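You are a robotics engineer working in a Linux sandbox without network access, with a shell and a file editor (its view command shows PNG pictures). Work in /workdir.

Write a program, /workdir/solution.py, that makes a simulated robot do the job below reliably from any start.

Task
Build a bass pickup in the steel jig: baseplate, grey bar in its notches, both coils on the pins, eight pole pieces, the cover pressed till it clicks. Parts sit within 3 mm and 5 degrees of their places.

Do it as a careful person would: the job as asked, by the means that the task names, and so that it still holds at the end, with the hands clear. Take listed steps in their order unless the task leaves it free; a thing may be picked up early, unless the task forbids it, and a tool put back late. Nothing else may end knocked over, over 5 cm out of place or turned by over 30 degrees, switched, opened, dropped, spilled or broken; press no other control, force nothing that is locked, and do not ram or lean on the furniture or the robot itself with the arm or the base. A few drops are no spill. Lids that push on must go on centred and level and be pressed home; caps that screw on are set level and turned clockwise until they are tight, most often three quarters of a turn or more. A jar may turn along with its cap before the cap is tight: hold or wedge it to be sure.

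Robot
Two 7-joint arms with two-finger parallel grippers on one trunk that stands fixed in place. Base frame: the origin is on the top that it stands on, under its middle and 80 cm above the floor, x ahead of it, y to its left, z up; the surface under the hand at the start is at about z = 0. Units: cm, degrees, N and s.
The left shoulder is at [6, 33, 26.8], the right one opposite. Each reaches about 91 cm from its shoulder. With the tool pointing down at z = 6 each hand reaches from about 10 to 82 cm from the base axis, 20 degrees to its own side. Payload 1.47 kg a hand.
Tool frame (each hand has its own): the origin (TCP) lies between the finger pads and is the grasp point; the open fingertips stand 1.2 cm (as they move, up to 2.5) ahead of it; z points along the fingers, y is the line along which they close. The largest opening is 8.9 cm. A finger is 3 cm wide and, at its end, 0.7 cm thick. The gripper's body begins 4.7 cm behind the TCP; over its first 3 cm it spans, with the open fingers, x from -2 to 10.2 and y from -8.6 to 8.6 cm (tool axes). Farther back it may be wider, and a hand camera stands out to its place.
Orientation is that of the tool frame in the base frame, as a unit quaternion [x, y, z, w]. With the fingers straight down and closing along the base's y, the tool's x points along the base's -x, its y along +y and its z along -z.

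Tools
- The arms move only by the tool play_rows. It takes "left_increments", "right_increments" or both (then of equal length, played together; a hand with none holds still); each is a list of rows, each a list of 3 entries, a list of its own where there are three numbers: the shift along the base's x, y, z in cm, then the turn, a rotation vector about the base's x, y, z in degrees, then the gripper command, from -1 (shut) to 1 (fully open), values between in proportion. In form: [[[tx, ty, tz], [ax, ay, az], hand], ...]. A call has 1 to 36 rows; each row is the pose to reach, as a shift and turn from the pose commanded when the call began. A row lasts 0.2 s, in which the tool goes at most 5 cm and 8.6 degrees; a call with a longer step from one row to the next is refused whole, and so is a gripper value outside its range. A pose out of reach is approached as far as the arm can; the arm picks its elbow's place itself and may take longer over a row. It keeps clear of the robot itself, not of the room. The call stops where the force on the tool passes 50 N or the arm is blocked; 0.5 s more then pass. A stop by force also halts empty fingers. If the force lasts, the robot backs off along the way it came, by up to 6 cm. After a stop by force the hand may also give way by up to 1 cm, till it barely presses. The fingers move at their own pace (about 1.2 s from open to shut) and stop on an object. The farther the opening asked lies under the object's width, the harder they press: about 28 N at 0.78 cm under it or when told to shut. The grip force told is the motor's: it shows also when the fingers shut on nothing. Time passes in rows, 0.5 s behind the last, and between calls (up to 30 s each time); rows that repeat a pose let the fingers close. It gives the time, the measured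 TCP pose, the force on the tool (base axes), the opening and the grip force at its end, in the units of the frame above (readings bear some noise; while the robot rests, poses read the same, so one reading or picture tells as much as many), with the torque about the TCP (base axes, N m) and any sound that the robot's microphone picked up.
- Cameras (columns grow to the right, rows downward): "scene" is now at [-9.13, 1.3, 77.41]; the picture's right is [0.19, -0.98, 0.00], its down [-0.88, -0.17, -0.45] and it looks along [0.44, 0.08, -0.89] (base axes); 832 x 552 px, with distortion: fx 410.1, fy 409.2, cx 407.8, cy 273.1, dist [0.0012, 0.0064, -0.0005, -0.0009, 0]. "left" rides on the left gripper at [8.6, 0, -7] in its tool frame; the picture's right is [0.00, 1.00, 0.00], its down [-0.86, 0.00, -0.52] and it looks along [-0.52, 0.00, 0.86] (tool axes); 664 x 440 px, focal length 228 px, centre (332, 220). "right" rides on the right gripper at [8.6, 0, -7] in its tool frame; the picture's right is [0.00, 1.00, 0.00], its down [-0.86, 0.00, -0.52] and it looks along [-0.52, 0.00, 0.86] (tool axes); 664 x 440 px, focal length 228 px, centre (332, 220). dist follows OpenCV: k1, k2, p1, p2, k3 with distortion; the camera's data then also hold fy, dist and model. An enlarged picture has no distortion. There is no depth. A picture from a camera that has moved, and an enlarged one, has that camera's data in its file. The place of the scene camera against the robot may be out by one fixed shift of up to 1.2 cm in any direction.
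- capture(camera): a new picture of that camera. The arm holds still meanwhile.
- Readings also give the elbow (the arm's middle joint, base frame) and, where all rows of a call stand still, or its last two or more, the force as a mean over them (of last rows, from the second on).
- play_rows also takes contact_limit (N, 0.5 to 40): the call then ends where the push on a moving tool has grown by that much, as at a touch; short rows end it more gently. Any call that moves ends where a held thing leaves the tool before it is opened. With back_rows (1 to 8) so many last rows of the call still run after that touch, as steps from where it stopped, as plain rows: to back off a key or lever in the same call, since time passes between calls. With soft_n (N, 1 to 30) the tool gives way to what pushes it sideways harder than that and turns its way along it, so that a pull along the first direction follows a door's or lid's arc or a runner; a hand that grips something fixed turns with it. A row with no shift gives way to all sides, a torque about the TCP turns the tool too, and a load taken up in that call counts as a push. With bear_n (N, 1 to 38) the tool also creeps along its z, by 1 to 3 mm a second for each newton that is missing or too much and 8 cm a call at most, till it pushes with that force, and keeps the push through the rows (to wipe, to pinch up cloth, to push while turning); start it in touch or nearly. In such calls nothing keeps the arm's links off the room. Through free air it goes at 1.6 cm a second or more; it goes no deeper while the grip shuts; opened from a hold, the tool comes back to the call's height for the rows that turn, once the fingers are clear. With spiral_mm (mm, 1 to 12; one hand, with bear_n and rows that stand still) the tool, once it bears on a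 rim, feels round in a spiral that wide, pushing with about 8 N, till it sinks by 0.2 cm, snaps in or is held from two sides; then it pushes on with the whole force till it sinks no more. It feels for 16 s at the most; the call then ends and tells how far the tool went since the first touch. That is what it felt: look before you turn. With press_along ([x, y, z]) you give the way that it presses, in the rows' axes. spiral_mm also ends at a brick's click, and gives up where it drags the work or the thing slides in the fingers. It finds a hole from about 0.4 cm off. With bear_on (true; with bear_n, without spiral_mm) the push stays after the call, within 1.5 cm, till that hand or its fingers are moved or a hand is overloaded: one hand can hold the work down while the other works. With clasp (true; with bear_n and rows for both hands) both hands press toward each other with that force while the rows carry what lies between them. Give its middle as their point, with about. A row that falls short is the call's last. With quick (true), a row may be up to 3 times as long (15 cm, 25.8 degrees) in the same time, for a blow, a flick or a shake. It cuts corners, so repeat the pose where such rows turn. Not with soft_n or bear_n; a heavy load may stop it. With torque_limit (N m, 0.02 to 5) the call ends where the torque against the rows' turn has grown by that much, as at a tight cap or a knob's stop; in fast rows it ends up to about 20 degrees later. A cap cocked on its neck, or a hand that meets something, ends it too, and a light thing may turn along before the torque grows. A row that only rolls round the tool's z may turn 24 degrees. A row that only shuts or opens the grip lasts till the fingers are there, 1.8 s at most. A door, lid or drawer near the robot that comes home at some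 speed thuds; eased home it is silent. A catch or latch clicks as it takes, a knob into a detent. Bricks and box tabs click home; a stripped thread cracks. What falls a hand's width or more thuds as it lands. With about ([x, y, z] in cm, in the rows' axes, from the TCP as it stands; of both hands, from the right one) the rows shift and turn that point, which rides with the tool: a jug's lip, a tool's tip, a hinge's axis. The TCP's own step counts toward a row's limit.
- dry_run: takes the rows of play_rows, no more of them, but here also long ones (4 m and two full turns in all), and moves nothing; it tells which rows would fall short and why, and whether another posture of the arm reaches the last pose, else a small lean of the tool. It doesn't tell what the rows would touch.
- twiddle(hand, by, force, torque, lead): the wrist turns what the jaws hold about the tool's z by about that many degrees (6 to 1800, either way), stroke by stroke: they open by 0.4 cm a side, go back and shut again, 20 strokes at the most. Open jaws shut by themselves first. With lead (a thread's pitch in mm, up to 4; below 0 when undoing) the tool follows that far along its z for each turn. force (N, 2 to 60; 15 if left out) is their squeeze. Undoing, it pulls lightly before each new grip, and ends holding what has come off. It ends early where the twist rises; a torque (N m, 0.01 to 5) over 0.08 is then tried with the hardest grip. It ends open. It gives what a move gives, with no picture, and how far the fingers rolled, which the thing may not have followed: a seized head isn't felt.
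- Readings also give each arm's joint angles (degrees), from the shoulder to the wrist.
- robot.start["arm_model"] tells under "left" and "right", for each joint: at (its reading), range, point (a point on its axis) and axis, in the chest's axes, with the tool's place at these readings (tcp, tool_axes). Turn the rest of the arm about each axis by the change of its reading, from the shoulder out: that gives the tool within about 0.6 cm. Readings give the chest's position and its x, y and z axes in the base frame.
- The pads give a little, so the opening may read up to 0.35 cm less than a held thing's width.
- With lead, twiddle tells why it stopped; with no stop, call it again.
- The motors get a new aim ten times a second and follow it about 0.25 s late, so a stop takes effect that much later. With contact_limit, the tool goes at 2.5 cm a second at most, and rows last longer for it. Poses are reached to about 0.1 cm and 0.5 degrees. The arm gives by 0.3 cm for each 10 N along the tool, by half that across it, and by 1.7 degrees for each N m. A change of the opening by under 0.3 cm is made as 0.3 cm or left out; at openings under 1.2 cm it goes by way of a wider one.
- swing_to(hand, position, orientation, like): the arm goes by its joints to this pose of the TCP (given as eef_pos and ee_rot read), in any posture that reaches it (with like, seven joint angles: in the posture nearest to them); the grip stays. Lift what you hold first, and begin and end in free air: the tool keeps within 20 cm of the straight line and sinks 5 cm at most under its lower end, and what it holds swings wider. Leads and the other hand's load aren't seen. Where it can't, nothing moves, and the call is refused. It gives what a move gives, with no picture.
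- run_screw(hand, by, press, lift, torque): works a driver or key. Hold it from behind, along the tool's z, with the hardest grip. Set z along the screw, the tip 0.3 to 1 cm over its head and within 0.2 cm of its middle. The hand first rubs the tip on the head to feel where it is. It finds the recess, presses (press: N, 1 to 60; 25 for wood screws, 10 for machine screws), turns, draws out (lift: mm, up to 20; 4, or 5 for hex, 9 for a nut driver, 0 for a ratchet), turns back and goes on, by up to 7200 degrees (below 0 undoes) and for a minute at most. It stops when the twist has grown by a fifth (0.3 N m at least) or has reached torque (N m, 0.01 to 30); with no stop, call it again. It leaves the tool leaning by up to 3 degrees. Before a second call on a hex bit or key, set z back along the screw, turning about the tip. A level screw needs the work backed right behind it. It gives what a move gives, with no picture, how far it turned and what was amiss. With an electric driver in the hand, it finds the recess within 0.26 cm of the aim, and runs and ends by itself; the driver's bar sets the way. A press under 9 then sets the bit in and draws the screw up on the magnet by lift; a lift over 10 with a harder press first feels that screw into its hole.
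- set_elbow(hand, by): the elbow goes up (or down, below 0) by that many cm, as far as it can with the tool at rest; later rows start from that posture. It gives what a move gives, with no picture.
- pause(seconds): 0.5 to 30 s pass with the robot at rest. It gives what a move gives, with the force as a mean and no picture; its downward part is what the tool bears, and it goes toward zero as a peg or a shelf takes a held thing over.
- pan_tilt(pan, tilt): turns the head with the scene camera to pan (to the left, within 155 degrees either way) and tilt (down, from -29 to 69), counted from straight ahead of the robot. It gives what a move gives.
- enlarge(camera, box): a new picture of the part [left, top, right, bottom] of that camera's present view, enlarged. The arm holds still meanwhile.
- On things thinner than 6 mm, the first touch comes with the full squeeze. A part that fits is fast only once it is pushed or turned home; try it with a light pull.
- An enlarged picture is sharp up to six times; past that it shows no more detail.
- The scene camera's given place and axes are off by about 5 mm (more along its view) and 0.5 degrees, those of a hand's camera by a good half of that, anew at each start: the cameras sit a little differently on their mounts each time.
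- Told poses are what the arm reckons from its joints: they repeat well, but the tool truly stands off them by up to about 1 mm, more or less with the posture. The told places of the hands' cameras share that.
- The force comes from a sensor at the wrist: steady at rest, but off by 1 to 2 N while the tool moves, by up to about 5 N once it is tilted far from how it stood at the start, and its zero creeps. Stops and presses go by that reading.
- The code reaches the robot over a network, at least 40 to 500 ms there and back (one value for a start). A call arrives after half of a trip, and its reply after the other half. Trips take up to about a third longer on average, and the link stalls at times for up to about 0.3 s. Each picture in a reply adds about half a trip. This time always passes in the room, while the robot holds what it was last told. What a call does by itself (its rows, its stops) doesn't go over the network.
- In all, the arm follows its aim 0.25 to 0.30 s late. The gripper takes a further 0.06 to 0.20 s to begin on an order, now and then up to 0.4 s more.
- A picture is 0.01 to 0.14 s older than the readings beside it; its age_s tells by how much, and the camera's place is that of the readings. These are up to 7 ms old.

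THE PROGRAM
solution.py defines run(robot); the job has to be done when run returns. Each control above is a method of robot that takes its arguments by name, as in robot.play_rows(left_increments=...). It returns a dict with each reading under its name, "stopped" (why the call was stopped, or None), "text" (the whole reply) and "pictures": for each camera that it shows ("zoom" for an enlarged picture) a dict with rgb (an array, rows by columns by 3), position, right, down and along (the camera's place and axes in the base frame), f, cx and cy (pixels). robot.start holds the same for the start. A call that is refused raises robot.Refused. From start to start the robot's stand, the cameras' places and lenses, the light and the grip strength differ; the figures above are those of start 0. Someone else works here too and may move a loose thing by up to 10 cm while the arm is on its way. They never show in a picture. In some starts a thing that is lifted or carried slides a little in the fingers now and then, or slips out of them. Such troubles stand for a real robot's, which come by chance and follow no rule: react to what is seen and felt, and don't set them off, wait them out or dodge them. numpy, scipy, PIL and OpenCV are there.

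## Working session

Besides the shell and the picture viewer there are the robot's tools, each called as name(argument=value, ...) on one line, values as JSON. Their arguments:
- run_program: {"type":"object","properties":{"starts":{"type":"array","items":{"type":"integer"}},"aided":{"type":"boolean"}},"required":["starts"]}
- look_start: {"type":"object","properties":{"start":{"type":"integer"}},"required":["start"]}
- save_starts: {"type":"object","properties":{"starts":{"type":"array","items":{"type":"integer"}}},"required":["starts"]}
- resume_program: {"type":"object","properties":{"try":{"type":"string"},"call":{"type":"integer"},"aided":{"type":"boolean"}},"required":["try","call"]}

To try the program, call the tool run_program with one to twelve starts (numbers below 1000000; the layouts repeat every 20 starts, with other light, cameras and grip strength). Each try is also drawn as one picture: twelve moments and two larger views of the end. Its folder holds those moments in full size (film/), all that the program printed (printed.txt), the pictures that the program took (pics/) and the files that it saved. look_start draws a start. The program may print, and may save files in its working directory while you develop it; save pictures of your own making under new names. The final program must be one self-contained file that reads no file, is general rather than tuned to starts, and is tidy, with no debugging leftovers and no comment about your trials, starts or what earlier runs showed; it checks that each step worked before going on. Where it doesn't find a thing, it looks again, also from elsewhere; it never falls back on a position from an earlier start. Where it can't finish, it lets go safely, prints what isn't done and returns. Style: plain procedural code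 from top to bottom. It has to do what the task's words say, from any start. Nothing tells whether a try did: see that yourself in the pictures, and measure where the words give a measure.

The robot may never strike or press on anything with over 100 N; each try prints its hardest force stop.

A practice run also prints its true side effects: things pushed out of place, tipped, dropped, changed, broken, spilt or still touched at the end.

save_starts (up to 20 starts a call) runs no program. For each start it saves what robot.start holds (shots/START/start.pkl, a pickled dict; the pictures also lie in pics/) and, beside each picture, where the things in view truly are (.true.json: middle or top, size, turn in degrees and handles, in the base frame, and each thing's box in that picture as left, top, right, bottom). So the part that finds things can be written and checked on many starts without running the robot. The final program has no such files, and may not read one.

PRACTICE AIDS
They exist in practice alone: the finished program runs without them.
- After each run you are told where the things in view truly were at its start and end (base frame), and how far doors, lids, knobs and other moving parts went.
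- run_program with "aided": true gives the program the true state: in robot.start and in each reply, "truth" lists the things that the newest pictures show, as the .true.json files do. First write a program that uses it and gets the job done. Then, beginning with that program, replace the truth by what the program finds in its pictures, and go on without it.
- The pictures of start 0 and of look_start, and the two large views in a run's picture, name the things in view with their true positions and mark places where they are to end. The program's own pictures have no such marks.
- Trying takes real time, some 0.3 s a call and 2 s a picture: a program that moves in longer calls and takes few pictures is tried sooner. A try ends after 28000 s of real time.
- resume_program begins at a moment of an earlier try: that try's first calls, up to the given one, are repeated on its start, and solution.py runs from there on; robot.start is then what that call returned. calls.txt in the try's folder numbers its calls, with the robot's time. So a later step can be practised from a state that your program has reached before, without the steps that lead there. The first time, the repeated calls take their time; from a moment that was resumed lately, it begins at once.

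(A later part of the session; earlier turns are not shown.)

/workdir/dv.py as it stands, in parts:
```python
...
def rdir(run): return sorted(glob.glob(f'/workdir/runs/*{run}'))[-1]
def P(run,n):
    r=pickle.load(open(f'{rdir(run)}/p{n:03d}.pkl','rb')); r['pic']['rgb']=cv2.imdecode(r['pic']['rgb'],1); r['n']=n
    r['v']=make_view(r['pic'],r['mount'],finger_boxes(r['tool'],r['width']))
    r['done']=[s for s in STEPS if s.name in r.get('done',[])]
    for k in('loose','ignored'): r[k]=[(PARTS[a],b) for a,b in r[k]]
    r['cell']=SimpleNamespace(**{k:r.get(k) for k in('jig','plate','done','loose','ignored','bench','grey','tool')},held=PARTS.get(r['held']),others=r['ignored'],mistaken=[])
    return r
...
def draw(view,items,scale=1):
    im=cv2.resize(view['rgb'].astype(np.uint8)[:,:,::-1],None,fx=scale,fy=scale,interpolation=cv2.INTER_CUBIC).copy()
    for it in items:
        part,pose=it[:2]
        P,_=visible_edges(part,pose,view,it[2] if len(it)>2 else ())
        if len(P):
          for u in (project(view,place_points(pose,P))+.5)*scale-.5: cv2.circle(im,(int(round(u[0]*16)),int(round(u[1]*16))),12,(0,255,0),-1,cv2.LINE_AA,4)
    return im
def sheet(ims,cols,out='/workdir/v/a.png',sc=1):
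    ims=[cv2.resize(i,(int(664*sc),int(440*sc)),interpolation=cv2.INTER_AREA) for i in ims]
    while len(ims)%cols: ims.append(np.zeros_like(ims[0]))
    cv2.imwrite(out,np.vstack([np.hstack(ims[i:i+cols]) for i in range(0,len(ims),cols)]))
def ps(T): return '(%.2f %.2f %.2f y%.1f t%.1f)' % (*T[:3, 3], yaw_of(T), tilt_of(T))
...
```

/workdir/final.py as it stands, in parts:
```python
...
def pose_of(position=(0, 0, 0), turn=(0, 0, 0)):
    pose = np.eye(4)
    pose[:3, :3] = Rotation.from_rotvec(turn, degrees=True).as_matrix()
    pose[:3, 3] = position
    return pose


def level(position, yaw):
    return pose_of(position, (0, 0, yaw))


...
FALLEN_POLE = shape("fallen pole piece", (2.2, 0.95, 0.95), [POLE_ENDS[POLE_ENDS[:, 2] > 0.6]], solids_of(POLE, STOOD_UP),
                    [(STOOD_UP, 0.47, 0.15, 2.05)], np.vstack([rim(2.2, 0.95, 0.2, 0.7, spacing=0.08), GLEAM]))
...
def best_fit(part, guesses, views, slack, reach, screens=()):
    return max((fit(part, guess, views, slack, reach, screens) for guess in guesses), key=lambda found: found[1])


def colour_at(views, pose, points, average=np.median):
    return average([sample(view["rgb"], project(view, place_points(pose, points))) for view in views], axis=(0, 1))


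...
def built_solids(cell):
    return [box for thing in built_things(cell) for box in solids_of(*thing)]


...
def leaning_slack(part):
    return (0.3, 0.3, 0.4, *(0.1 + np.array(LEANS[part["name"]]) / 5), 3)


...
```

```bash
cd /workdir && awk '/DROPPED/{c++} c>=1' runs/037_start36/log.txt | awk '$1>=422' | grep -v 'overlook\|FAKE\|  pole \|inspect' | cut -c1-200 | head -30; grep -A2 'best confirm<confirm fallen pole piece 0.[789].*(28.[67]' runs/037_start35/log.txt | cut -c1-120 | head -40;  for f in runs/0*/log.txt; do grep -B3 'SLIPPED' $f | grep -A3 'set_fingers<pick\|carry' | grep -B2 SLIPPED | cut -c1-90 | paste - - - | sed "s|^|$(basename $(dirname $f)) |" | sed -E 's/ +/ /g; s/F \[[^]]*\]?//g' | cut -c1-230; done | grep -v '^[^ ]* --' | head -60
```

```text
422    . set_aside<fit_part  (31.66 11.37 4.55 y100.5 t35.0) w 0.92 F [0.3, 0.0, 1.2] 28 force on the tool changed  [-60, 27, 60, 164, -75, -12, -8]
424    . set_fingers<let_go  (31.64 11.37 4.56 y100.5 t35.0) w 1.8 F [-0.3, 0.1, 1.2]   [-60, 27, 60, 164, -75, -12, -8]
426    . let_go<set_aside  (31.61 11.40 11.57 y100.7 t34.9) w 1.84 F [0.3, -0.3, 0.0]   [-37, 1, 42, 153, -113, -36, 46]
426 CHOSE fallen pole piece (31.72 11.00 1.61 y89.9 t0.0)
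428    . travel<pick  (31.69 10.97 9.13 y90.0 t0.6) w 1.84 F [0.1, -0.2, 0.7]   [54, 15, -17, 123, -173, -43, 123]
428 PIC 70 look_at<pick
428   best look_at<pick fallen pole piece 0.85 (31.69 11.05 1.62 y100.7 t0.0) d [-0.04  0.05  0.  ] [ 0.   0.  10.8]
430    . travel<pick  (32.01 9.53 9.09 y100.7 t3.3) w 1.84 F [0.1, -0.2, 0.7]   [65, 21, -26, 118, -170, -47, 134]
434    . pick<fit_part  (31.90 9.55 4.22 y100.6 t3.3) w 1.84 F [-0.4, -0.2, 0.3]   [70, 28, -34, 120, -160, -41, 124]
434 PIC 71 look_at<pick
434   best look_at<pick fallen pole piece 0.91 (31.65 11.04 1.62 y101.1 t0.0) d [-0.04 -0.01  0.  ] [0.  0.  0.4]
436    . set_fingers<pick  (31.98 9.56 4.22 y100.7 t3.2) w 0.92 F [-0.2, -0.3, 0.6]   [71, 28, -35, 120, -160, -41, 124]
438    . carry<carry  (32.01 9.59 10.50 y100.6 t3.2) w 0.92 F [-0.2, -0.3, 0.5]   [76, 21, -40, 118, -166, -49, 129]
441    . carry<carry  (26.84 -6.04 10.36 y89.9 t3.0) w 0.92 F [0.0, -0.3, 0.5]   [84, 37, -33, 93, -159, -59, 135]
442    . carry<carry  (26.81 -5.97 12.38 y89.9 t3.1) w 0.92 F [0.1, -0.6, 0.3]   [85, 36, -34, 92, -160, -62, 136]
446    . carry<carry  (25.44 -4.27 12.49 y-10.7 t2.9) w 0.92 F [0.0, -0.6, 0.0]   [90, 28, -35, 103, -164, -53, 38]
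447    . carry<carry  (25.39 -4.22 13.99 y-10.6 t2.9) w 0.92 F [-0.2, -0.7, 0.0]   [91, 26, -36, 102, -165, -55, 39]
450    . carry<carry  (27.18 -4.50 13.98 y-11.0 t43.0) w 0.92 F [-0.3, 0.3, 0.4]   [35, 62, 29, 58, -176, -95, 45]
455    . run<run  (27.12 -4.50 9.20 y-11.0 t43.1) w 0.92 F [-0.1, 0.7, 1.9] 21 force on the tool changed  [44, 64, 7, 59, -161, -92, 33]
456    . set_fingers<let_go  (27.12 -4.50 9.20 y-11.0 t43.1) w 1.8 F [0.0, 0.1, 1.1]   [44, 64, 7, 59, -161, -92, 33]
457    . let_go<run  (27.08 -4.49 11.58 y-10.9 t43.1) w 1.8 F [-0.1, 0.0, 0.5]   [44, 62, 7, 60, -161, -94, 34]
458    . run<run  (27.04 -4.43 14.70 y-10.9 t42.9) w 1.8 F [0.4, 0.1, 0.5]   [35, 61, 30, 59, -176, -95, 46]
458 REAL {'pan_': 1, 'capt': 2, 'enla': 66, 'play': 357, 'swin': 11, 'playC': 147} cpu 63
315   best confirm<confirm fallen pole piece 0.79 (28.76 -10.15 2.27 y86.4 t30.7) d [0.07 0.42 0.09] [30.7  1.  -3. ]
315   found fallen pole piece 0.79/0.60 (28.76 -10.15 2.27 y86.4 t30.7) FAKE
315 CONFIRM fallen pole piece weak 0.60 None
--
324   best confirm<confirm fallen pole piece 0.84 (28.76 -10.18 2.24 y86.5 t28.0) d [0.25 0.2  1.71] [28.   0.6 -3. ]
324   found fallen pole piece 0.84/0.64 (28.76 -10.18 2.24 y86.5 t28.0) FAKE
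324 CONFIRM fallen pole piece weak 0.64 None
--
340   best confirm<confirm fallen pole piece 0.83 (28.75 -10.16 2.28 y86.4 t30.6) d [ 0.2  -0.35  0.8 ] [-5.4  1.8 -2.5]
340   found fallen pole piece 0.83/0.66 (28.75 -10.16 2.28 y86.4 t30.6) FAKE
340 CONFIRM fallen pole piece weak 0.66 None
--
886   best confirm<confirm fallen pole piece 0.83 (28.75 -10.14 2.22 y86.5 t29.8) d [0.06 0.34 0.22] [29.8  0.6 -3. ]
886   found fallen pole piece 0.83/0.65 (28.75 -10.14 2.22 y86.5 t29.8) FAKE
886 CONFIRM fallen pole piece weak 0.65 None
--
901   best confirm<confirm fallen pole piece 0.84 (28.75 -10.17 2.28 y86.4 t29.6) d [0.21 0.53 1.7 ] [53.6  0.  -3.3]
901   found fallen pole piece 0.84/0.63 (28.75 -10.17 2.28 y86.4 t29.6) FAKE
901 CONFIRM fallen pole piece weak 0.63 None
--
974   best confirm<confirm fallen pole piece 0.74 (28.76 -10.16 2.23 y86.3 t29.5) d [ 0.26 -0.6   0.75] [-6.5  1.6 -2.8]
974   found fallen pole piece 0.74/0.60 (28.76 -10.16 2.23 y86.3 t29.5) FAKE
974 CONFIRM fallen pole piece weak 0.60 None
--
1048   best confirm<confirm fallen pole piece 0.79 (28.77 -10.24 2.24 y88.3 t23.0) d [-0.33 -1.58  2.26] [-13.    0.8  -
1048   found fallen pole piece 0.79/0.81 (28.77 -10.24 2.24 y88.3 t23.0) FAKE
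1048 CONFIRM fallen pole piece weak 0.81 None
--
1530   best confirm<confirm fallen pole piece 0.80 (28.74 -10.20 2.25 y87.4 t28.6) d [0.03 0.35 0.25] [28.6  0.7 -2.2]
1530   found fallen pole piece 0.80/0.65 (28.74 -10.20 2.25 y87.4 t28.6) FAKE
1530 CONFIRM fallen pole piece weak 0.65 None
--
1538   best confirm<confirm fallen pole piece 0.78 (28.74 -10.16 2.28 y87.3 t31.4) d [0.3  0.03 1.93] [31.4  0.7 -2.2]
1538   found fallen pole piece 0.78/0.65 (28.74 -10.16 2.28 y87.3 t31.4) FAKE
1538 CONFIRM fallen pole piece weak 0.65 None
--
1626   best confirm<confirm fallen pole piece 0.70 (28.76 -10.34 2.23 y89.8 t18.5) d [-0.04 -0.25 -1.35] [-17.4   1.6   
1626   found fallen pole piece 0.70/0.57 (28.76 -10.34 2.23 y89.8 t18.5) FAKE
1626 CONFIRM fallen pole piece weak 0.57 None
--
021_start13 390 . set_fingers<pick (20.76 -26.70 5.33 y89.8 t0.3) w 0.95  [46,	390 SLIPPED carry<put_in (20.74 -26.70 9.87 y-90.2 t0.3)	
021_start8 274 . set_fingers<pick (26.95 31.68 5.02 y89.7 t0.2) w 2.39  [10, -	274 SLIPPED carry<put_in (26.91 31.68 9.96 y-90.3 t0.2)	
027_start20 111 . set_fingers<pick (34.74 31.55 3.85 y90.2 t0.2) w 5.59  [29, -	111 SLIPPED carry<put_in (34.75 31.46 7.35 y-89.8 t0.2)	
027_start26 238 . set_fingers<pick (26.79 36.64 4.98 y90.0 t0.2) w 2.41  [2, 	240 . carry<put_in (26.71 36.64 9.89 y90.0 t0.2) w 2.41  [3, -48,	240 SLIPPED carry<put_in (26.99 20.36 9.90 y-90.0 t0.5)
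027_start26 305 SLIPPED set_aside<fit_part (34.69 36.28 7.97 y-89.8 t7.9)	--	474 . set_fingers<pick (20.73 -3.19 5.42 y89.8 t0.3) w 0.95  [40,
027_start26 476 . carry<put_in (20.70 -3.23 10.91 y89.8 t0.2) w 0.95  [39, -4	476 SLIPPED carry<put_in (24.63 6.43 10.76 y-90.0 t0.3)	--
027_start26 988 . set_fingers<pick (20.83 -7.30 5.35 y90.1 t0.3) w 0.95  [21, 1	990 . carry<put_in (20.78 -7.32 10.74 y90.1 t0.3) w 0.95  [16, 5, 	990 SLIPPED carry<put_in (25.90 5.37 10.66 y-89.6 t0.1)
027_start26 1070 SLIPPED carry<put_in (26.05 1.01 10.75 y-89.8 t0.3)		
028_start0 233 . set_fingers<pick (26.71 31.53 4.99 y89.8 t0.1) w 2.4  [10, -	235 . carry<put_in (26.68 31.53 9.94 y89.8 t0.2) w 2.4  [11, -48,	235 SLIPPED carry<put_in (26.79 21.98 9.89 y-90.1 t0.2)
028_start0 284 SLIPPED carry<put_in (26.86 26.08 10.03 y-90.0 t0.4)	--	663 best look_at<pick cover 0.94 (33.03 -5.06 1.63 y-0.2 t0.0) d [-0.03 0. 0. ] [-0
028_start0 666 . set_fingers<pick (33.06 -5.04 4.27 y179.8 t0.4) w 5.57  [1	666 SLIPPED carry<put_in (32.99 -4.99 9.68 y-0.2 t0.2)	
028_start26 390 . set_fingers<pick (20.65 -7.38 5.42 y90.1 t0.5) w 0.95  [38,	390 SLIPPED carry<put_in (20.65 -7.43 10.23 y-89.8 t0.5)	
036_start31 109 . set_fingers<pick (34.70 21.51 3.82 y90.1 t0.3) w 5.61  [29, 	109 SLIPPED carry<carry (34.65 21.56 7.29 y-89.9 t0.3)	
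036_start32 124 . set_fingers<pick (34.75 36.47 3.91 y90.2 t0.4) w 5.6  [36, -	126 . carry<carry (34.75 36.48 7.36 y90.2 t0.4) w 5.6  [32, -23, 	126 SLIPPED carry<carry (28.13 13.53 7.41 y-89.8 t0.1)
036_start32 320 SLIPPED carry<carry (26.68 36.47 9.90 y-90.0 t0.3)	--	466 best look_at<pick pole piece 0.97 (24.95 -3.18 1.65 y90.0 t0.0) d [-0.02 0.04 0. 
036_start32 468 . set_fingers<pick (25.02 -3.24 5.38 y89.8 t0.1) w 0.94  [39, 	468 SLIPPED carry<carry (24.95 -3.22 10.83 y-90.2 t0.2)	--
036_start32 802 . set_fingers<pick (29.48 12.08 8.20 y95.4 t10.3) w 5.77  [14,	803 . carry<carry (29.46 12.10 9.65 y95.4 t10.3) w 5.77  [14, -11,	803 SLIPPED carry<carry (34.76 36.75 9.55 y-90.4 t4.9)
```

```bash
cd /workdir; grep -B8 '^324   best confirm' runs/037_start35/log.txt | grep PIC; cat > t30.py <<'EOF'
from dv import *
run='037_start35'; n=int([l for l in open(rdir(run)+'/log.txt') if ' PIC ' in l and int(l.split()[0])<=324][-1].split()[2])
rs=[P(run,k) for k in range(n-2,n+1)]; views=[r['v'] for r in rs]; cell=rs[0]['cell']
pose=level((28.76,-10.18,2.24),86.5)@pose_of(turn=(0,-28,0))
pose,s=best_fit(FALLEN_POLE,[pose,level((28.76,-10.18,2.24),86.5)@pose_of(turn=(0,28,0))],views,leaning_slack(FALLEN_POLE),.2,built_solids(cell)); print(ps(pose),s)
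def patch(xs,ys,z): return colour_at(views,pose,list(product(xs,ys,[z])),np.mean)/cell.grey
along, across = np.linspace(-0.8, 0.8, 5), np.linspace(-0.25, 0.25, 7)
print(patch(along,across,.85),[patch([x],across,.85) for x in (-.7,0,.7)])
print([patch(along, [side * 0.95], 0.5) for side in (-1, 1)] + [patch([end * 1.5], across, 0.85) for end in (-1, 1)])
sheet([draw(v,[]) for v in views]+[draw(v,[(FALLEN_POLE,pose)]) for v in views],3,sc=.9)
EOF
python t30.py
```

```text
319 PIC 46 overlook<confirm
322 PIC 47 overlook<confirm
324 PIC 48 overlook<confirm
(28.77 -10.18 2.25 y86.1 t28.3) 0.8469947921041212
[1.785 1.643 1.408] [array([1.584, 1.452, 1.237], dtype=float32), array([1.843, 1.686, 1.423], dtype=float32), array([1.916, 1.768, 1.529], dtype=float32)]
[array([0.826, 0.692, 0.513], dtype=float32), array([1.142, 1.001, 0.778], dtype=float32), array([1.204, 1.251, 1.347], dtype=float32), array([0.421, 0.351, 0.273], dtype=float32)]
```

View /workdir/v/a.png

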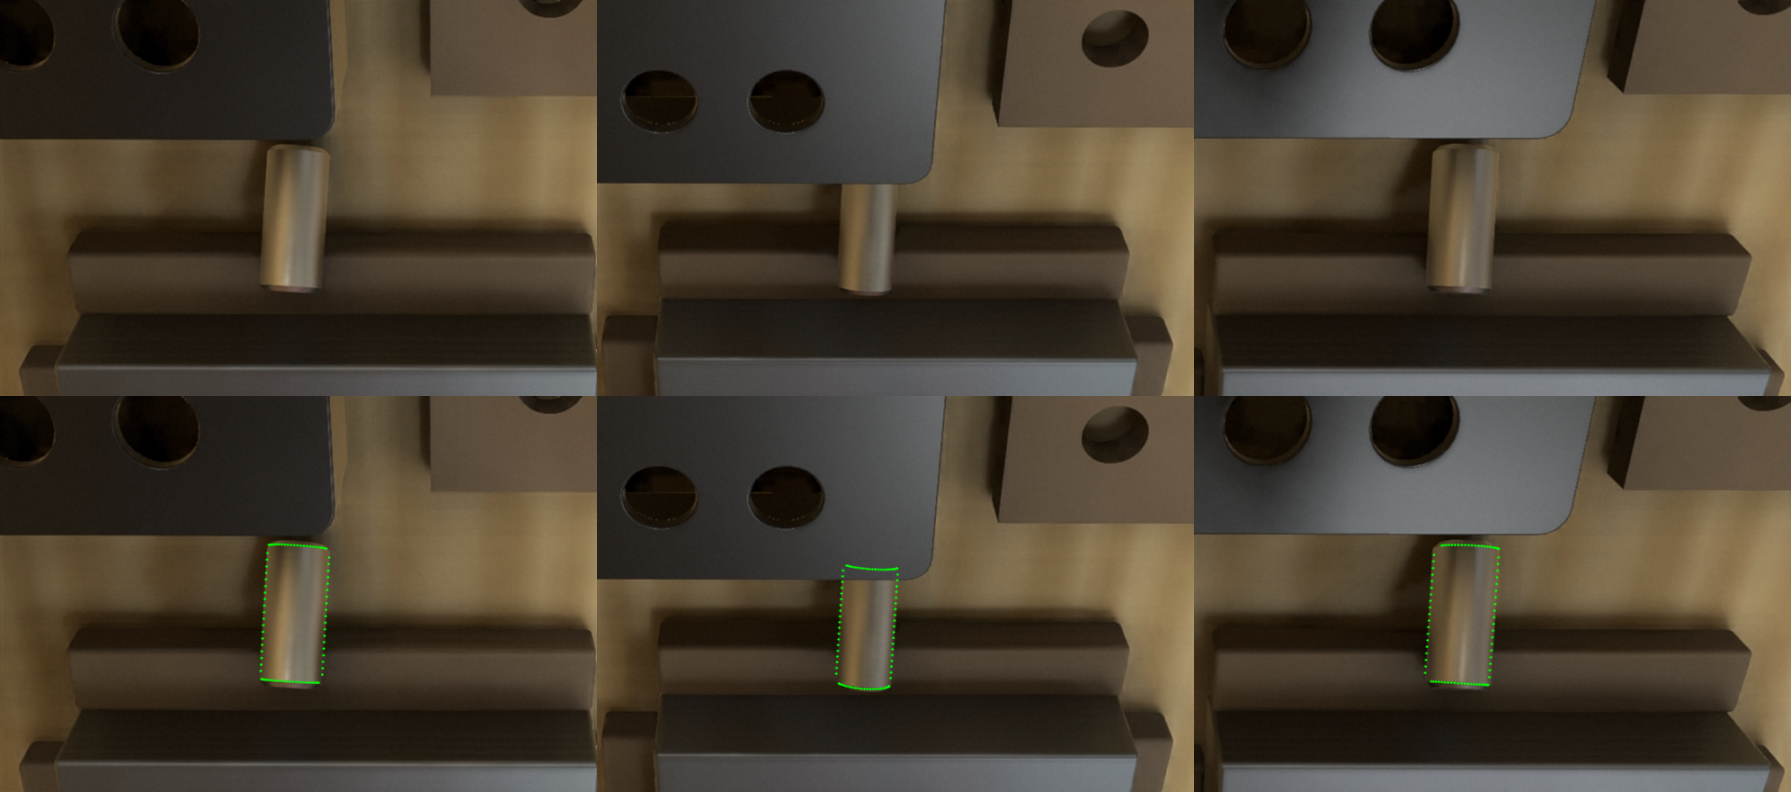

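```bash
cd /workdir; ls; wc -l src/*; cat mk.sh; cat src/a_head.py src/b_shapes.py
```

```text
aided1.py
aided2.py
ba.py
dims.py
dv.py
final.py
kin.py
lib0.py
lib1.py
lib2.py
mk.sh
mkres.py
mont.py
pics
pm.py
pm2.py
runs
sh.py
shots
solution.py
src
src_old1
src_old2
start0
t1.py
t10.py
t11.py
t12.py
t13.py
t14.py
t15.py
t16.py
t17.py
t18.py
t19.py
t2.py
t20.py
t21.py
t22.py
t23.py
t24.py
t25.py
t26.py
t27.py
t28.py
t29.py
t3.py
t30.py
t4.py
t5.py
t6.py
t7.py
t8.py
t9.py
tl.py
v
   69 src/a_head.py
  113 src/b_shapes.py
  222 src/c_vision.py
  147 src/d_arm.py
  219 src/e_find.py
  307 src/f_job.py
    1 src/y_cfg.py
   18 src/y_drop.py
   13 src/y_res.py
   81 src/z_dev.py
 1190 total
#!/bin/bash
cd /workdir
cat src/a_head.py src/b_shapes.py src/c_vision.py src/d_arm.py src/e_find.py src/f_job.py > final.py
if [ "$1" = final ]; then cp final.py solution.py; else cat final.py src/z_dev.py $1 > solution.py; fi
python -c "import solution" && wc -l final.py
"""Build a bass pickup in the steel jig, with the left arm and its hand camera.

Lengths are cm and angles degrees. A pose is a 4x4 matrix. A part's own frame has
its origin in the middle of its underside, x along its length and z up.
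"""
from itertools import product
from types import SimpleNamespace

import cv2
import numpy as np
from scipy.optimize import least_squares
from scipy.spatial.distance import cdist
from scipy.spatial.transform import Rotation


# ---------------------------------------------------------------- poses

def pose_of(position=(0, 0, 0), turn=(0, 0, 0)):
    pose = np.eye(4)
    pose[:3, :3] = Rotation.from_rotvec(turn, degrees=True).as_matrix()
    pose[:3, 3] = position
    return pose


def level(position, yaw):
    return pose_of(position, (0, 0, yaw))


def moved(pose, x=0.0, y=0.0, z=0.0):
    return pose_of((x, y, z)) @ pose


def at_height(pose, z):
    return moved(pose, z=z - pose[2, 3])


def place_points(pose, points):
    return np.asarray(points, float) @ pose[:3, :3].T + pose[:3, 3]


def yaw_of(pose):
    return np.degrees(np.arctan2(pose[1, 0], pose[0, 0]))


def flat(pose):
    return level(pose[:3, 3], yaw_of(pose))


def tilt_of(pose):
    return np.degrees(np.arccos(min(1.0, abs(pose[2, 2]))))


def difference(goal, start):
    """The shift and the rotation vector that lead from start to goal."""
    turn = Rotation.from_matrix(goal[:3, :3] @ start[:3, :3].T).as_rotvec(degrees=True)
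    return goal[:3, 3] - start[:3, 3], turn


def apart(a, b):
    return np.linalg.norm(a[:2, 3] - b[:2, 3])


def unit(vectors):
    return vectors / np.maximum(np.linalg.norm(vectors, axis=-1, keepdims=True), 1e-9)


inverse = np.linalg.inv


# ---------------------------------------------------------------- what the parts look like
# An edge is a row of: point, direction, and the normals of the two faces that meet in it.
# A row without a direction is a point where bare steel gleams.

def line(start, end, face, other_face, spacing=0.2):
    start, end = np.array(start, float), np.array(end, float)
    count = max(2, int(np.linalg.norm(end - start) / spacing + 0.57))
    points = start + np.outer((np.arange(count) + 0.5) / count, end - start)
    return np.hstack([points, np.tile([*unit(end - start), *face, *other_face], (count, 1))])


def rim(length, width, radius, z, up=1, at=(0, 0), hole=False, spacing=0.2):
    """The edge round a level face shaped as a rounded rectangle, or round a hole in one."""
    a, b = length / 2 - radius, width / 2 - radius
    flat, rows = (0, 0, up), []
    corners = [(a, b), (-a, b), (-a, -b), (a, -b), (a, b)]
    for k in range(4):
        if radius > 0:
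            count = max(3, round(radius * np.pi / 2 / spacing))
            for angle in (k + (np.arange(count) + 0.5) / count) * np.pi / 2:
                c, s = np.cos(angle), np.sin(angle)
                rows.append([corners[k][0] + radius * c, corners[k][1] + radius * s, z, -s, c, 0, *flat, c, s, 0])
        if corners[k] != corners[k + 1]:
            out = np.round([np.cos((k + 1) * np.pi / 2), np.sin((k + 1) * np.pi / 2), 0])
            rows.extend(line((*corners[k], z) + radius * out, (*corners[k + 1], z) + radius * out, flat, out, spacing))
    rows = np.array(rows)
    rows[:, :2] += at
    rows[:, 9:] *= -1 if hole else 1
    return rows


def circle(diameter, z, **how):
    return rim(diameter, diameter, diameter / 2, z, **how)


def block(size, at=(0, 0, 0)):
    """A solid box standing on `at`, as its pose and half size."""
    return pose_of(np.add(at, (0, 0, size[2] / 2))), np.array(size) / 2


def shape(name, size, edges, solids=(), rounds=(), outline=None):
    """`solids` are boxes that hide edges; `rounds` are cylinders (frame, radius, foot, top), whose sides
    show as edges; `outline` is what the part is searched by, if not by its edges."""
    return dict(name=name, size=np.array(size), edges=np.vstack(edges), solids=list(solids), rounds=list(rounds),
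                outline=np.vstack(edges) if outline is None else outline)


def placed(pose, edges):
    return np.hstack([place_points(pose, edges[:, :3]), (edges[:, 3:].reshape(-1, 3, 3) @ pose[:3, :3].T).reshape(-1, 9)])


def plate_shape():
    edges, solids = [rim(10.22, 5.58, 0, 0.4), rim(10.22, 5.58, 0, 0, up=-1)], [block((10.1, 5.5, 0.37))]
    outline = np.array([(3.72, -2.455), (4.81, -2.455), (4.81, 2.455), (3.72, 2.455),
                        (3.72, 0.667), (4.27, 0.667), (4.27, -0.667), (3.72, -0.667), (3.72, -2.455)])
    for end in (-1, 1):
        for a, b in zip(end * outline, end * outline[1:]):
            out = (*(unit(b - a)[::-1] * (1, -1)), 0)
            edges += [line((*a, 0.97), (*b, 0.97), (0, 0, 1), out), line((*a, 0.4), (*b, 0.4), out, out)]
        solids.append(block((0.5, 1.5, 0.95), (end * 4.54, 0, 0)))
        for side in (-1, 1):
            pin = (end * 4.26, side * ROW)
            edges += [circle(0.2, 1.81, at=pin), circle(0.37, 1.71, at=pin)]
            solids += [block((1.05, 1.75, 0.95), (end * 4.265, side * 1.56, 0)), block((0.24, 0.24, 1.78), (*pin, 0))]
    return shape("baseplate", (10.2, 5.6, 1.8), edges, solids)


def pole_shape(lowest):
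    """A pole piece as seen from `lowest` up."""
    edges = [circle(0.79, 2.2, spacing=0.08), circle(0.94, 2.1, spacing=0.08)]
    edges += [circle(0.94, 0.1, up=-1, spacing=0.08)] if lowest < 0.2 else []
    return shape("pole piece", (0.95, 0.95, 2.2), edges, [block((0.64, 0.64, 2.15))], [(np.eye(4), 0.47, lowest, 2.05)])


def bar_shape(name, width, height):
    edges = [rim(8.41, width, 0, height), rim(8.41, width, 0, 0, up=-1)]
    return shape(name, (8.4, width, height), edges, [block((8.3, width - 0.14, height - 0.03))])


def joined(things):
    """One shape for several parts, each given with its place."""
    edges = [placed(place, part["edges"]) for part, place in things]
    return shape("stack", things[0][0]["size"], edges, [box for thing in things for box in solids_of(*thing)])


def solids_of(part, pose):
    return [(pose @ place, half) for place, half in part["solids"]]


ROW, HOLES = 1.25, (-2.85, -0.95, 0.95, 2.85)
JIG = shape("jig", (14, 8.4, 2.2),
            [rim(13.94, 8.35, 0, 2.19), rim(10.37, 5.8, 0.05, 2.17, hole=True), rim(10.3, 5.7, 0, 1.87, up=0, hole=True)],
            [block((13.8, 8.2, 1.8)), *(block((13.8, 1.15, 2.14), (0, y, 0)) for y in (-3.52, 3.52)),
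             *(block((1.65, 8.2, 2.14), (x, 0, 0)) for x in (-6.07, 6.07))])
PLATE = plate_shape()
BAR, BAR_ON_EDGE = bar_shape("bar", 1.24, 0.57), bar_shape("bar on edge", 0.57, 1.24)
COIL = shape("coil", (9.6, 2.4, 1.27),
             [rim(9.66, 2.42, 1.21, 1.27), rim(9.66, 2.42, 1.21, 0.04, up=-1),
              *(circle(1.015, 1.27, at=(x, 0), hole=True) for x in HOLES),
              *(circle(0.41, 1.27, at=(x, 0), hole=True) for x in (-4.26, 4.26))],
             [block((8.0, 2.36, 1.23)), block((9.2, 1.4, 1.23))])
COVER = shape("cover", (10.2, 5.6, 2.2),
              [rim(10.24, 5.57, 0.41, 2.18), rim(10.24, 5.57, 0.41, 0, up=-1),
               *(circle(1.1, 2.18, at=(x, y), hole=True) for x in HOLES for y in (-ROW, ROW))],
              [block((9.9, 5.3, 2.14))])
POLE, WHOLE_POLE = pole_shape(0.9), pole_shape(0.15)
STOOD_UP = pose_of((1.1, 0, 0.475), (0, -90, 0))    # a pole piece's own frame in that of a fallen one
POLE_ENDS = np.vstack([placed(STOOD_UP, circle(0.93, z, up=0, spacing=0.05)) for z in (0.08, 2.12)])
GLEAM = np.array([(x, 0, 0.9, 0, 0, 0, 0, 0, 1, 0, 0, 1) for x in np.linspace(-0.95, 0.95, 45)])
FALLEN_POLE = shape("fallen pole piece", (2.2, 0.95, 0.95), [POLE_ENDS[POLE_ENDS[:, 2] > 0.6]], solids_of(POLE, STOOD_UP),
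                    [(STOOD_UP, 0.47, 0.15, 2.05)], np.vstack([rim(2.2, 0.95, 0.2, 0.7, spacing=0.08), GLEAM]))
```

```bash
cd /workdir; cat src/c_vision.py src/d_arm.py
```

```text
# ---------------------------------------------------------------- pictures

def make_view(picture, mount=np.eye(4), screens=()):
    """A picture with its camera's pose, its colour gradients and the boxes that block its sight."""
    camera = pose_of(picture["position"])
    axes = np.array([picture[k] for k in ("right", "down", "along")], float).T
    camera[:3, :3] = Rotation.from_matrix(axes).as_matrix()
    rgb = np.asarray(picture["rgb"], np.float32)
    smooth = cv2.GaussianBlur(20 * np.sqrt(rgb + 8), (0, 0), 0.9)
    slope = [cv2.Scharr(smooth, -1, *d, scale=1 / 32) for d in ((1, 0), (0, 1))]
    grain = np.percentile(np.linalg.norm(slope[0][::3, ::3], axis=-1), 30)
    return dict(rgb=rgb, slope=slope, faint=1.5 + 3 * grain, told=camera, camera=camera @ mount, f=picture["f"],
                centre=np.array([picture["cx"], picture["cy"]]) - 0.5, screens=list(screens))


def project(view, points):
    local = place_points(inverse(view["camera"]), points)
    return view["centre"] + view["f"] * local[..., :2] / np.maximum(local[..., 2:], 1e-3)


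def sample(image, pixels):
    pixels = np.clip(pixels, -1e4, 1e4).astype(np.float32)
    if pixels.ndim == 2:
        return sample(image, pixels[None])[0]
    return cv2.remap(image, pixels, None, cv2.INTER_LINEAR)


def in_sight(view, points, screens=()):
    """Which points lie in the picture with no box between them and the camera."""
    pixels, eye = project(view, points), view["camera"][:3, 3]
    seen = np.all((pixels > 3) & (pixels < np.array(view["rgb"].shape[1::-1]) - 4), axis=-1)
    for pose, half in [*view["screens"], *screens]:
        back = inverse(pose)
        start = place_points(back, points)
        ray = place_points(back, eye) - start
        ray[np.abs(ray) < 1e-9] = 1e-9
        low, high = (-half - start) / ray, (half - start) / ray
        enter, leave = np.minimum(low, high).max(-1), np.maximum(low, high).min(-1)
        seen &= ~(leave - np.maximum(enter, 0) > 0.004) | (enter > 1)
    return seen


def visible_edges(part, pose, view, screens=()):
    """The edge points of a part that a view shows, in the part's frame, and their directions."""
    eye = place_points(inverse(pose), view["camera"][:3, 3])
    rows = [part["edges"]]
    for frame, radius, foot, top in part["rounds"]:
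        toward = place_points(inverse(frame), eye)
        spread = np.arccos(min(1.0, radius / np.linalg.norm(toward[:2])))
        for angle in np.arctan2(toward[1], toward[0]) + np.array([-spread, spread]):
            side = (radius * np.cos(angle), radius * np.sin(angle))
            rows.append(placed(frame, line((*side, foot), (*side, top), unit(toward), (0, 0, 0), 0.1)))
    rows = np.vstack(rows)
    sight = unit(eye - rows[:, :3])
    rows = rows[np.maximum((sight * rows[:, 6:9]).sum(1), (sight * rows[:, 9:]).sum(1)) > 0.03]
    rows = rows[in_sight(view, place_points(pose, rows[:, :3]), [*solids_of(part, pose), *screens])]
    return rows[:, :3], rows[:, 3:6]


def edge_peaks(part, pose, view, reach, screens=()):
    """Look across each expected edge, `reach` cm either way, for steps in colour."""
    points, directions = visible_edges(part, pose, view, screens)
    if len(points) < 6:
        return None
    pixels = project(view, place_points(pose, points))
    along = unit(project(view, place_points(pose, points + 0.01 * directions)) - pixels)
    normals = along[:, ::-1] * (1, -1)
    scale = view["f"] / np.linalg.norm(pose[:3, 3] - view["camera"][:3, 3])
    steps = np.arange(-np.ceil(reach * scale) - 3, np.ceil(reach * scale) + 4)
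    spots = pixels[:, None] + steps[:, None] * normals[:, None]
    right, down = (sum(sample(image, spots + k * along[:, None]) for k in (-1.5, 0, 1.5)) / 3 for image in view["slope"])
    across, beside = (np.linalg.norm(right * v[:, 0, None, None] + down * v[:, 1, None, None], axis=-1)
                      for v in (normals, along))
    before, here, after = across[:, :-2], across[:, 1:-1], across[:, 2:]
    peak = (here > before) & (here >= after)
    clear = np.maximum(here - 1.5 * beside[:, 1:-1], 0)
    offsets = steps[1:-1] + 0.5 * (before - after) / np.where(peak, before - 2 * here + after, -1e9)
    return dict(points=points, directions=directions, normals=normals, view=view, scale=scale,
                weights=peak * clear / (clear + view["faint"]), marks=(pixels * normals).sum(1)[:, None] + offsets)


def edge_positions(peaks, pose):
    return (project(peaks["view"], place_points(pose, peaks["points"])) * peaks["normals"]).sum(1)


def edge_matches(peaks, pose, blur):
    """For each edge point: how many pixels off its best step lies, and how much that counts."""
    gaps = peaks["marks"] - edge_positions(peaks, pose)[:, None]
    weights = peaks["weights"] * np.exp(-0.5 * (gaps / max(blur * peaks["scale"], 1.0)) ** 2)
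    best = np.arange(len(gaps)), weights.argmax(1)
    return gaps[best], weights[best]


def fit(part, guess, views, slack, reach=0.15, screens=()):
    """Pull a pose onto the edges in the views. `slack` is how far it may be off along and about
    its own axes. Returns the pose and the share of the expected edges that is there."""
    def posed(change):
        return guess @ pose_of(change[:3], change[3:])

    change = np.zeros(6)
    for share in (1, 0.5, 0.2):
        found = [edge_peaks(part, posed(change), view, reach * share * 1.5, screens) for view in views]
        found = [peaks for peaks in found if peaks]
        if not found:
            return guess, 0.0
        for blur in reach * share * np.array([0.7, 0.6, 0.5, 0.4, 0.3]):
            matrix, vector = np.diag(1 / np.square(slack)), -change / np.square(slack)
            for peaks in found:
                gaps, weights = edge_matches(peaks, posed(change), blur)
                now = edge_positions(peaks, posed(change))
                slopes = np.array([edge_positions(peaks, posed(change + d)) - now for d in 1e-3 * np.eye(6)]) / 1e-3
                weights = weights / (1 + (blur * peaks["scale"]) ** 2) / 4
                matrix += (slopes * weights) @ slopes.T
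                vector += slopes @ (weights * gaps)
            change += np.linalg.solve(matrix, vector)
    support = np.concatenate([edge_matches(peaks, posed(change), 0.025)[1] for peaks in found])
    return posed(change), np.minimum(support / 0.5, 1).mean()


def weakest_side(part, pose, views):
    """The share of the expected edges that is there on whichever of a part's four sides shows least."""
    sides = {}
    for peaks in filter(None, (edge_peaks(part, pose, view, 0.1) for view in views)):
        for point, direction, weight in zip(peaks["points"], peaks["directions"], edge_matches(peaks, pose, 0.04)[1]):
            axis = int(abs(direction[0]) > abs(direction[1]))
            sides.setdefault((axis, point[axis] > 0), []).append(min(weight / 0.5, 1))
    return min(np.mean(side) for side in sides.values()) if len(sides) == 4 else 0.0


def edge_maps(view, ground, grain):
    """How clearly a view shows an edge at each point of the level grids in `ground`, for twelve
    directions, and last how much bluer than its surroundings the point is, as bare steel is."""
    shrink = max(0.5, 0.4 * grain * view["f"] / np.linalg.norm(view["camera"][:3, 3] - ground.mean((0, 1, 2))))
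    image = cv2.GaussianBlur(20 * np.sqrt(view["rgb"] + 8), (0, 0), shrink)
    maps = np.zeros((13, *ground.shape[:3]), np.uint8)
    for layer, points in enumerate(ground):
        drawn = sample(image, project(view, points))
        right, ahead = (cv2.Scharr(drawn, -1, *d, scale=1 / 32) for d in ((1, 0), (0, 1)))
        xx, xy, yy = (np.einsum("ijk,ijk->ij", *pair) for pair in ((right, right), (right, ahead), (ahead, ahead)))
        strength, direction = np.sqrt(xx + yy), 0.5 * np.arctan2(2 * xy, xx - yy)
        strength = 60 * strength / (strength + np.float32(3 * view["faint"]))
        seen = in_sight(view, points[::4, ::4]).astype(np.uint8)
        seen = cv2.resize(seen, strength.shape, interpolation=cv2.INTER_NEAREST) > 0
        for kind in range(12):
            answer = strength * np.square(np.square(np.square(np.cos(direction - np.float32(kind * np.pi / 12)))))
            maps[kind, layer] = np.where(seen, cv2.GaussianBlur(cv2.dilate(answer, np.ones((2, 2))), (3, 3), 0), 9)
        narrow, wide = (cv2.GaussianBlur(drawn[..., 2], (0, 0), blur / grain) for blur in (0.2, 0.8))
        maps[12, layer] = seen * np.clip(1.2 * (narrow - wide), 0, 60)
    return maps


def search(part, views, centre, radius, turns, rise=0.0, count=4):
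    """The poses where a part's outline matches the views best: within `radius` of `centre`,
    up to `rise` above it, and turned as one of `turns`."""
    eye = np.mean([view["camera"][:3, 3] for view in views], axis=0)
    grain = np.clip(np.linalg.norm(eye - centre) / views[0]["f"], min(0.08, part["size"][0] / 25), 0.2)
    grain = max(grain, radius / 120, 0.15 * (len(turns) > 200))
    spacing = grain * np.array([1, 1, 2])
    outlines = []
    for turn in turns:
        edges = placed(turn, part["outline"])
        sight = unit(eye - centre - edges[:, :3])
        edges = edges[(np.maximum((sight * edges[:, 6:9]).sum(1), (sight * edges[:, 9:]).sum(1)) > 0) & (np.abs(edges[:, 5]) < 0.7)]
        outlines.append(edges[np.linspace(0, len(edges) - 1, min(len(edges), 90)).astype(int)])
    points = np.vstack(outlines)[:, :3]
    low, high = points.min(0), points.max(0)
    low = high - np.ceil((high - low) / spacing) * spacing
    size = (np.array([2 * radius, 2 * radius, rise]) / spacing).astype(int) + 1
    first = np.subtract(centre, (radius, radius, 0))
    extent = size + np.round((high - low) / spacing).astype(int)
    extent[:2] = extent[:2].max()
    ground = first + low + spacing * np.stack(np.indices(extent[::-1])[::-1], axis=-1)
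    maps = sum(edge_maps(view, ground, grain) for view in views)
    best, which = np.zeros(size[::-1], np.float32), np.zeros(size[::-1], int)
    for n, edges in enumerate(outlines):
        kinds = np.round(np.degrees(np.arctan2(edges[:, 4], edges[:, 3])) / 15 + 6).astype(int) % 12
        kinds[~edges[:, 3:6].any(1)] = 12
        total = np.zeros(size[::-1], np.uint16)
        for (i, j, k), kind in zip(np.round((edges[:, :3] - low) / spacing).astype(int), kinds):
            total += maps[kind, k:k + size[2], j:j + size[1], i:i + size[0]]
        score = total / np.float32(len(edges))
        which[score > best] = n
        best = np.maximum(best, score)
    poses, near = [], int(min(radius / 3, 0.7) / grain) + 1
    for _ in range(count):
        k, j, i = np.unravel_index(best.argmax(), best.shape)
        poses.append(moved(turns[which[k, j, i]], *(first + spacing * (i - 0.5, j - 0.5, k))))
        best[max(0, k - near):k + near + 1, max(0, j - near):j + near + 1, max(0, i - near):i + near + 1] = 0
    return poses


def turned(yaws, tilts=((0, 0),)):
    """Poses at the origin for all these yaws and tilts (about the part's length and width)."""
    return [level((0, 0, 0), yaw) @ pose_of(turn=(*tilt, 0)) for yaw in yaws for tilt in tilts]


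def calibrate(part, views, poses, height):
    """The camera's true seat on its mount and the part's pose, from the part's apparent pose in views
    from several sides and the height at which it is known to stand. The arm may be a little off in each."""
    def unpack(values):
        return pose_of(values[:3], values[3:6]), flat(poses[0]) @ pose_of(values[6:9], values[9:12])

    def errors(values):
        mount, pose = unpack(values)
        terms = [values[:3] / 0.25, values[3:6] / 0.3, values[9:11] / 0.1, values[12:] / 0.03, [(pose[2, 3] - height) / 0.002]]
        for view, shift, (peaks, marks, weights) in zip(views, values[12:].reshape(-1, 3), matched):
            view["camera"] = moved(view["told"], *shift) @ mount
            terms.append(weights * (edge_positions(peaks, pose) - marks))
        return np.concatenate(terms)

    values = np.zeros(12 + 3 * len(views))
    for blur in (0.03, 0.05, 0.025):
        matched = []
        for view, pose in zip(views, poses if not values.any() else [unpack(values)[1]] * len(views)):
            peaks = edge_peaks(part, pose, view, 0.1)
            gaps, weights = edge_matches(peaks, pose, blur)
            matched.append((peaks, edge_positions(peaks, pose) + gaps, np.sqrt(weights) / 6))
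        values = least_squares(errors, values, x_scale="jac").x
        errors(values)
    return unpack(values)




# ---------------------------------------------------------------- the arm

class Slipped(Exception):
    """The held part has left the fingers."""


class Stuck(Exception):
    """The job can't go on."""


DOWN = pose_of(turn=(0, 180, 0))
SHOULDER = pose_of((6, 33, 26.8))
NEAREST, FARTHEST = 20.5, 68
WIDE_OPEN = 8.9
# The arm's usual posture, and a folded one for places closer than NEAREST to the shoulder.
POSTURES = {False: dict(like=[30, -10, -10, 140, 0, 50, -70], yaw=90),
            True: dict(like=[87, -26, -72, 135, 150, -56, -56], yaw=-90)}


def fingertip(width):
    """How far the fingertips stand ahead of the TCP at this opening."""
    return np.sqrt(5.75 ** 2 - (width / 2 - 0.8) ** 2) - 3.23


def finger_boxes(tool, width):
    tip = fingertip(width)
    boxes = [block((5, 18, 8), (0.4, 0, -12.6))]
    for side in (-1, 1):
        boxes += [block((3.2, 0.85, 5), (0, side * (width / 2 + 0.41), tip - 4.95)),
                  block((3.2, 2.6, 6), (0, side * (width / 2 + 1.4), tip - 7.4))]
    return [(tool @ pose, half) for pose, half in boxes]


def hand_pose(reading, hand):
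    turn = Rotation.from_quat(reading[hand + "_ee_rot"]).as_rotvec(degrees=True)
    return pose_of(reading[hand + "_eef_pos"], turn)


def command(cell, control, **arguments):
    """Call the robot, keep its readings, and notice a part that has slipped out."""
    reply = getattr(cell.robot, control)(**arguments)
    if "left_eef_pos" in reply:
        cell.tool, cell.width = hand_pose(reply, "left"), reply["left_gripper_width"]
        cell.joints = reply["left_joint angles"]
    cell.clicked |= any("heard" in line and ("snap" in line or "click" in line) for line in reply["text"].splitlines())
    if cell.held and ("left the tool" in (reply.get("stopped") or "") or cell.width < cell.gripped - 0.5):
        cell.held = None
        raise Slipped
    return reply


def path_through(start, goals, step):
    path = []
    for goal in goals:
        shift, turn = difference(goal, start)
        count = int(max(np.linalg.norm(shift) / step, np.linalg.norm(turn) / 8)) + 1
        for share in np.arange(1, count + 1) / count:
            path.append(pose_of(start[:3, 3] + share * shift, share * turn))
            path[-1][:3, :3] = path[-1][:3, :3] @ start[:3, :3]
        start = goal
    return path


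def rows_of(path, start, opening):
    return [[*(v.tolist() for v in difference(pose, start)), 2 * opening / WIDE_OPEN - 1] for pose in path]


def move(cell, *goals, step=4.5, **feel):
    """Take the hand through the goals in straight lines. Returns False if it was stopped."""
    start, path = cell.tool, path_through(cell.tool, goals, step)
    for first in range(0, len(path), 36):
        stretch = path[first:first + 36]
        if command(cell, "play_rows", left_increments=rows_of(stretch, start, cell.opening), **feel)["stopped"]:
            return False
        start = stretch[-1]
    return True


def set_fingers(cell, opening):
    cell.opening = max(0.0, opening)
    command(cell, "play_rows", left_increments=rows_of([cell.tool] * 3, cell.tool, cell.opening))


def let_go(cell):
    """Open the fingers a little and rise clear of the work."""
    cell.held = None
    set_fingers(cell, min(WIDE_OPEN, max(cell.width, cell.opening) + 0.9))
    move(cell, at_height(cell.tool, max(cell.tool[2, 3] + 1, cell.bench + 10)))


def swing(cell, place, folded):
    posture = POSTURES[folded]
    turn = Rotation.from_matrix((level(place, posture["yaw"]) @ DOWN)[:3, :3])
    command(cell, "swing_to", hand="left", position=[float(v) for v in place],
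            orientation=turn.as_quat().tolist(), like=posture["like"])
    cell.folded = folded


def change_posture(cell):
    """Fold or unfold the arm, at a place that both postures reach."""
    place = level((34, 28, 19), POSTURES[cell.folded]["yaw"]) @ DOWN
    move(cell, at_height(cell.tool, place[2, 3]), place)
    swing(cell, place[:3, 3], not cell.folded)


def facing(pose, folded=False):
    """The same pose of a part, turned end for end if that suits the wrist better."""
    suits = (yaw_of(pose) - POSTURES[folded]["yaw"] + 45) % 360 < 180
    return pose if suits else pose @ level((0, 0, 0), 180)


def travel(cell, goal, opening, folded=False):
    """Take the empty hand to a goal above the work, changing the arm's posture if need be."""
    cell.opening = opening
    if folded != cell.folded:
        change_posture(cell)
    height = max(cell.tool[2, 3], goal[2, 3])
    if not move(cell, at_height(cell.tool, height), at_height(goal, height), goal):
        raise Stuck("the arm was stopped on its way")


def keep_posture(cell):
    """The elbow wanders over many moves. If it has gone far, swing back to the usual posture above the jig."""
    if not cell.folded and abs(cell.joints[2]) > 45:
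        travel(cell, moved(cell.jig, z=18) @ DOWN, cell.opening)
        swing(cell, cell.tool[:3, 3], folded=False)


def zoom_box(view, points):
    """The smallest part of a picture, of the same shape, that holds these points."""
    pixels, size = project(view, points), np.array(view["rgb"].shape[1::-1])
    half = size / 2 * np.clip((np.ptp(pixels, axis=0) / size).max(), 1 / 6, 1)
    middle = np.clip((pixels.min(0) + pixels.max(0)) / 2, half, size - half)
    return [int(v) for v in (*(middle - half), *(middle + half))]


def corners_of(pose, size):
    return place_points(pose, np.array(list(product((-0.5, 0.5), (-0.5, 0.5), (0, 1)))) * size)


def photograph(cell, pose, size):
    """A view from the hand camera, enlarged round a box of this size that stands at `pose`."""
    box = zoom_box({**cell.lens, "camera": cell.tool @ cell.seat}, corners_of(pose, size))
    picture = command(cell, "enlarge", camera="left", box=box)["pictures"]["zoom"]
    return make_view(picture, cell.mount, finger_boxes(cell.tool, cell.width))
```

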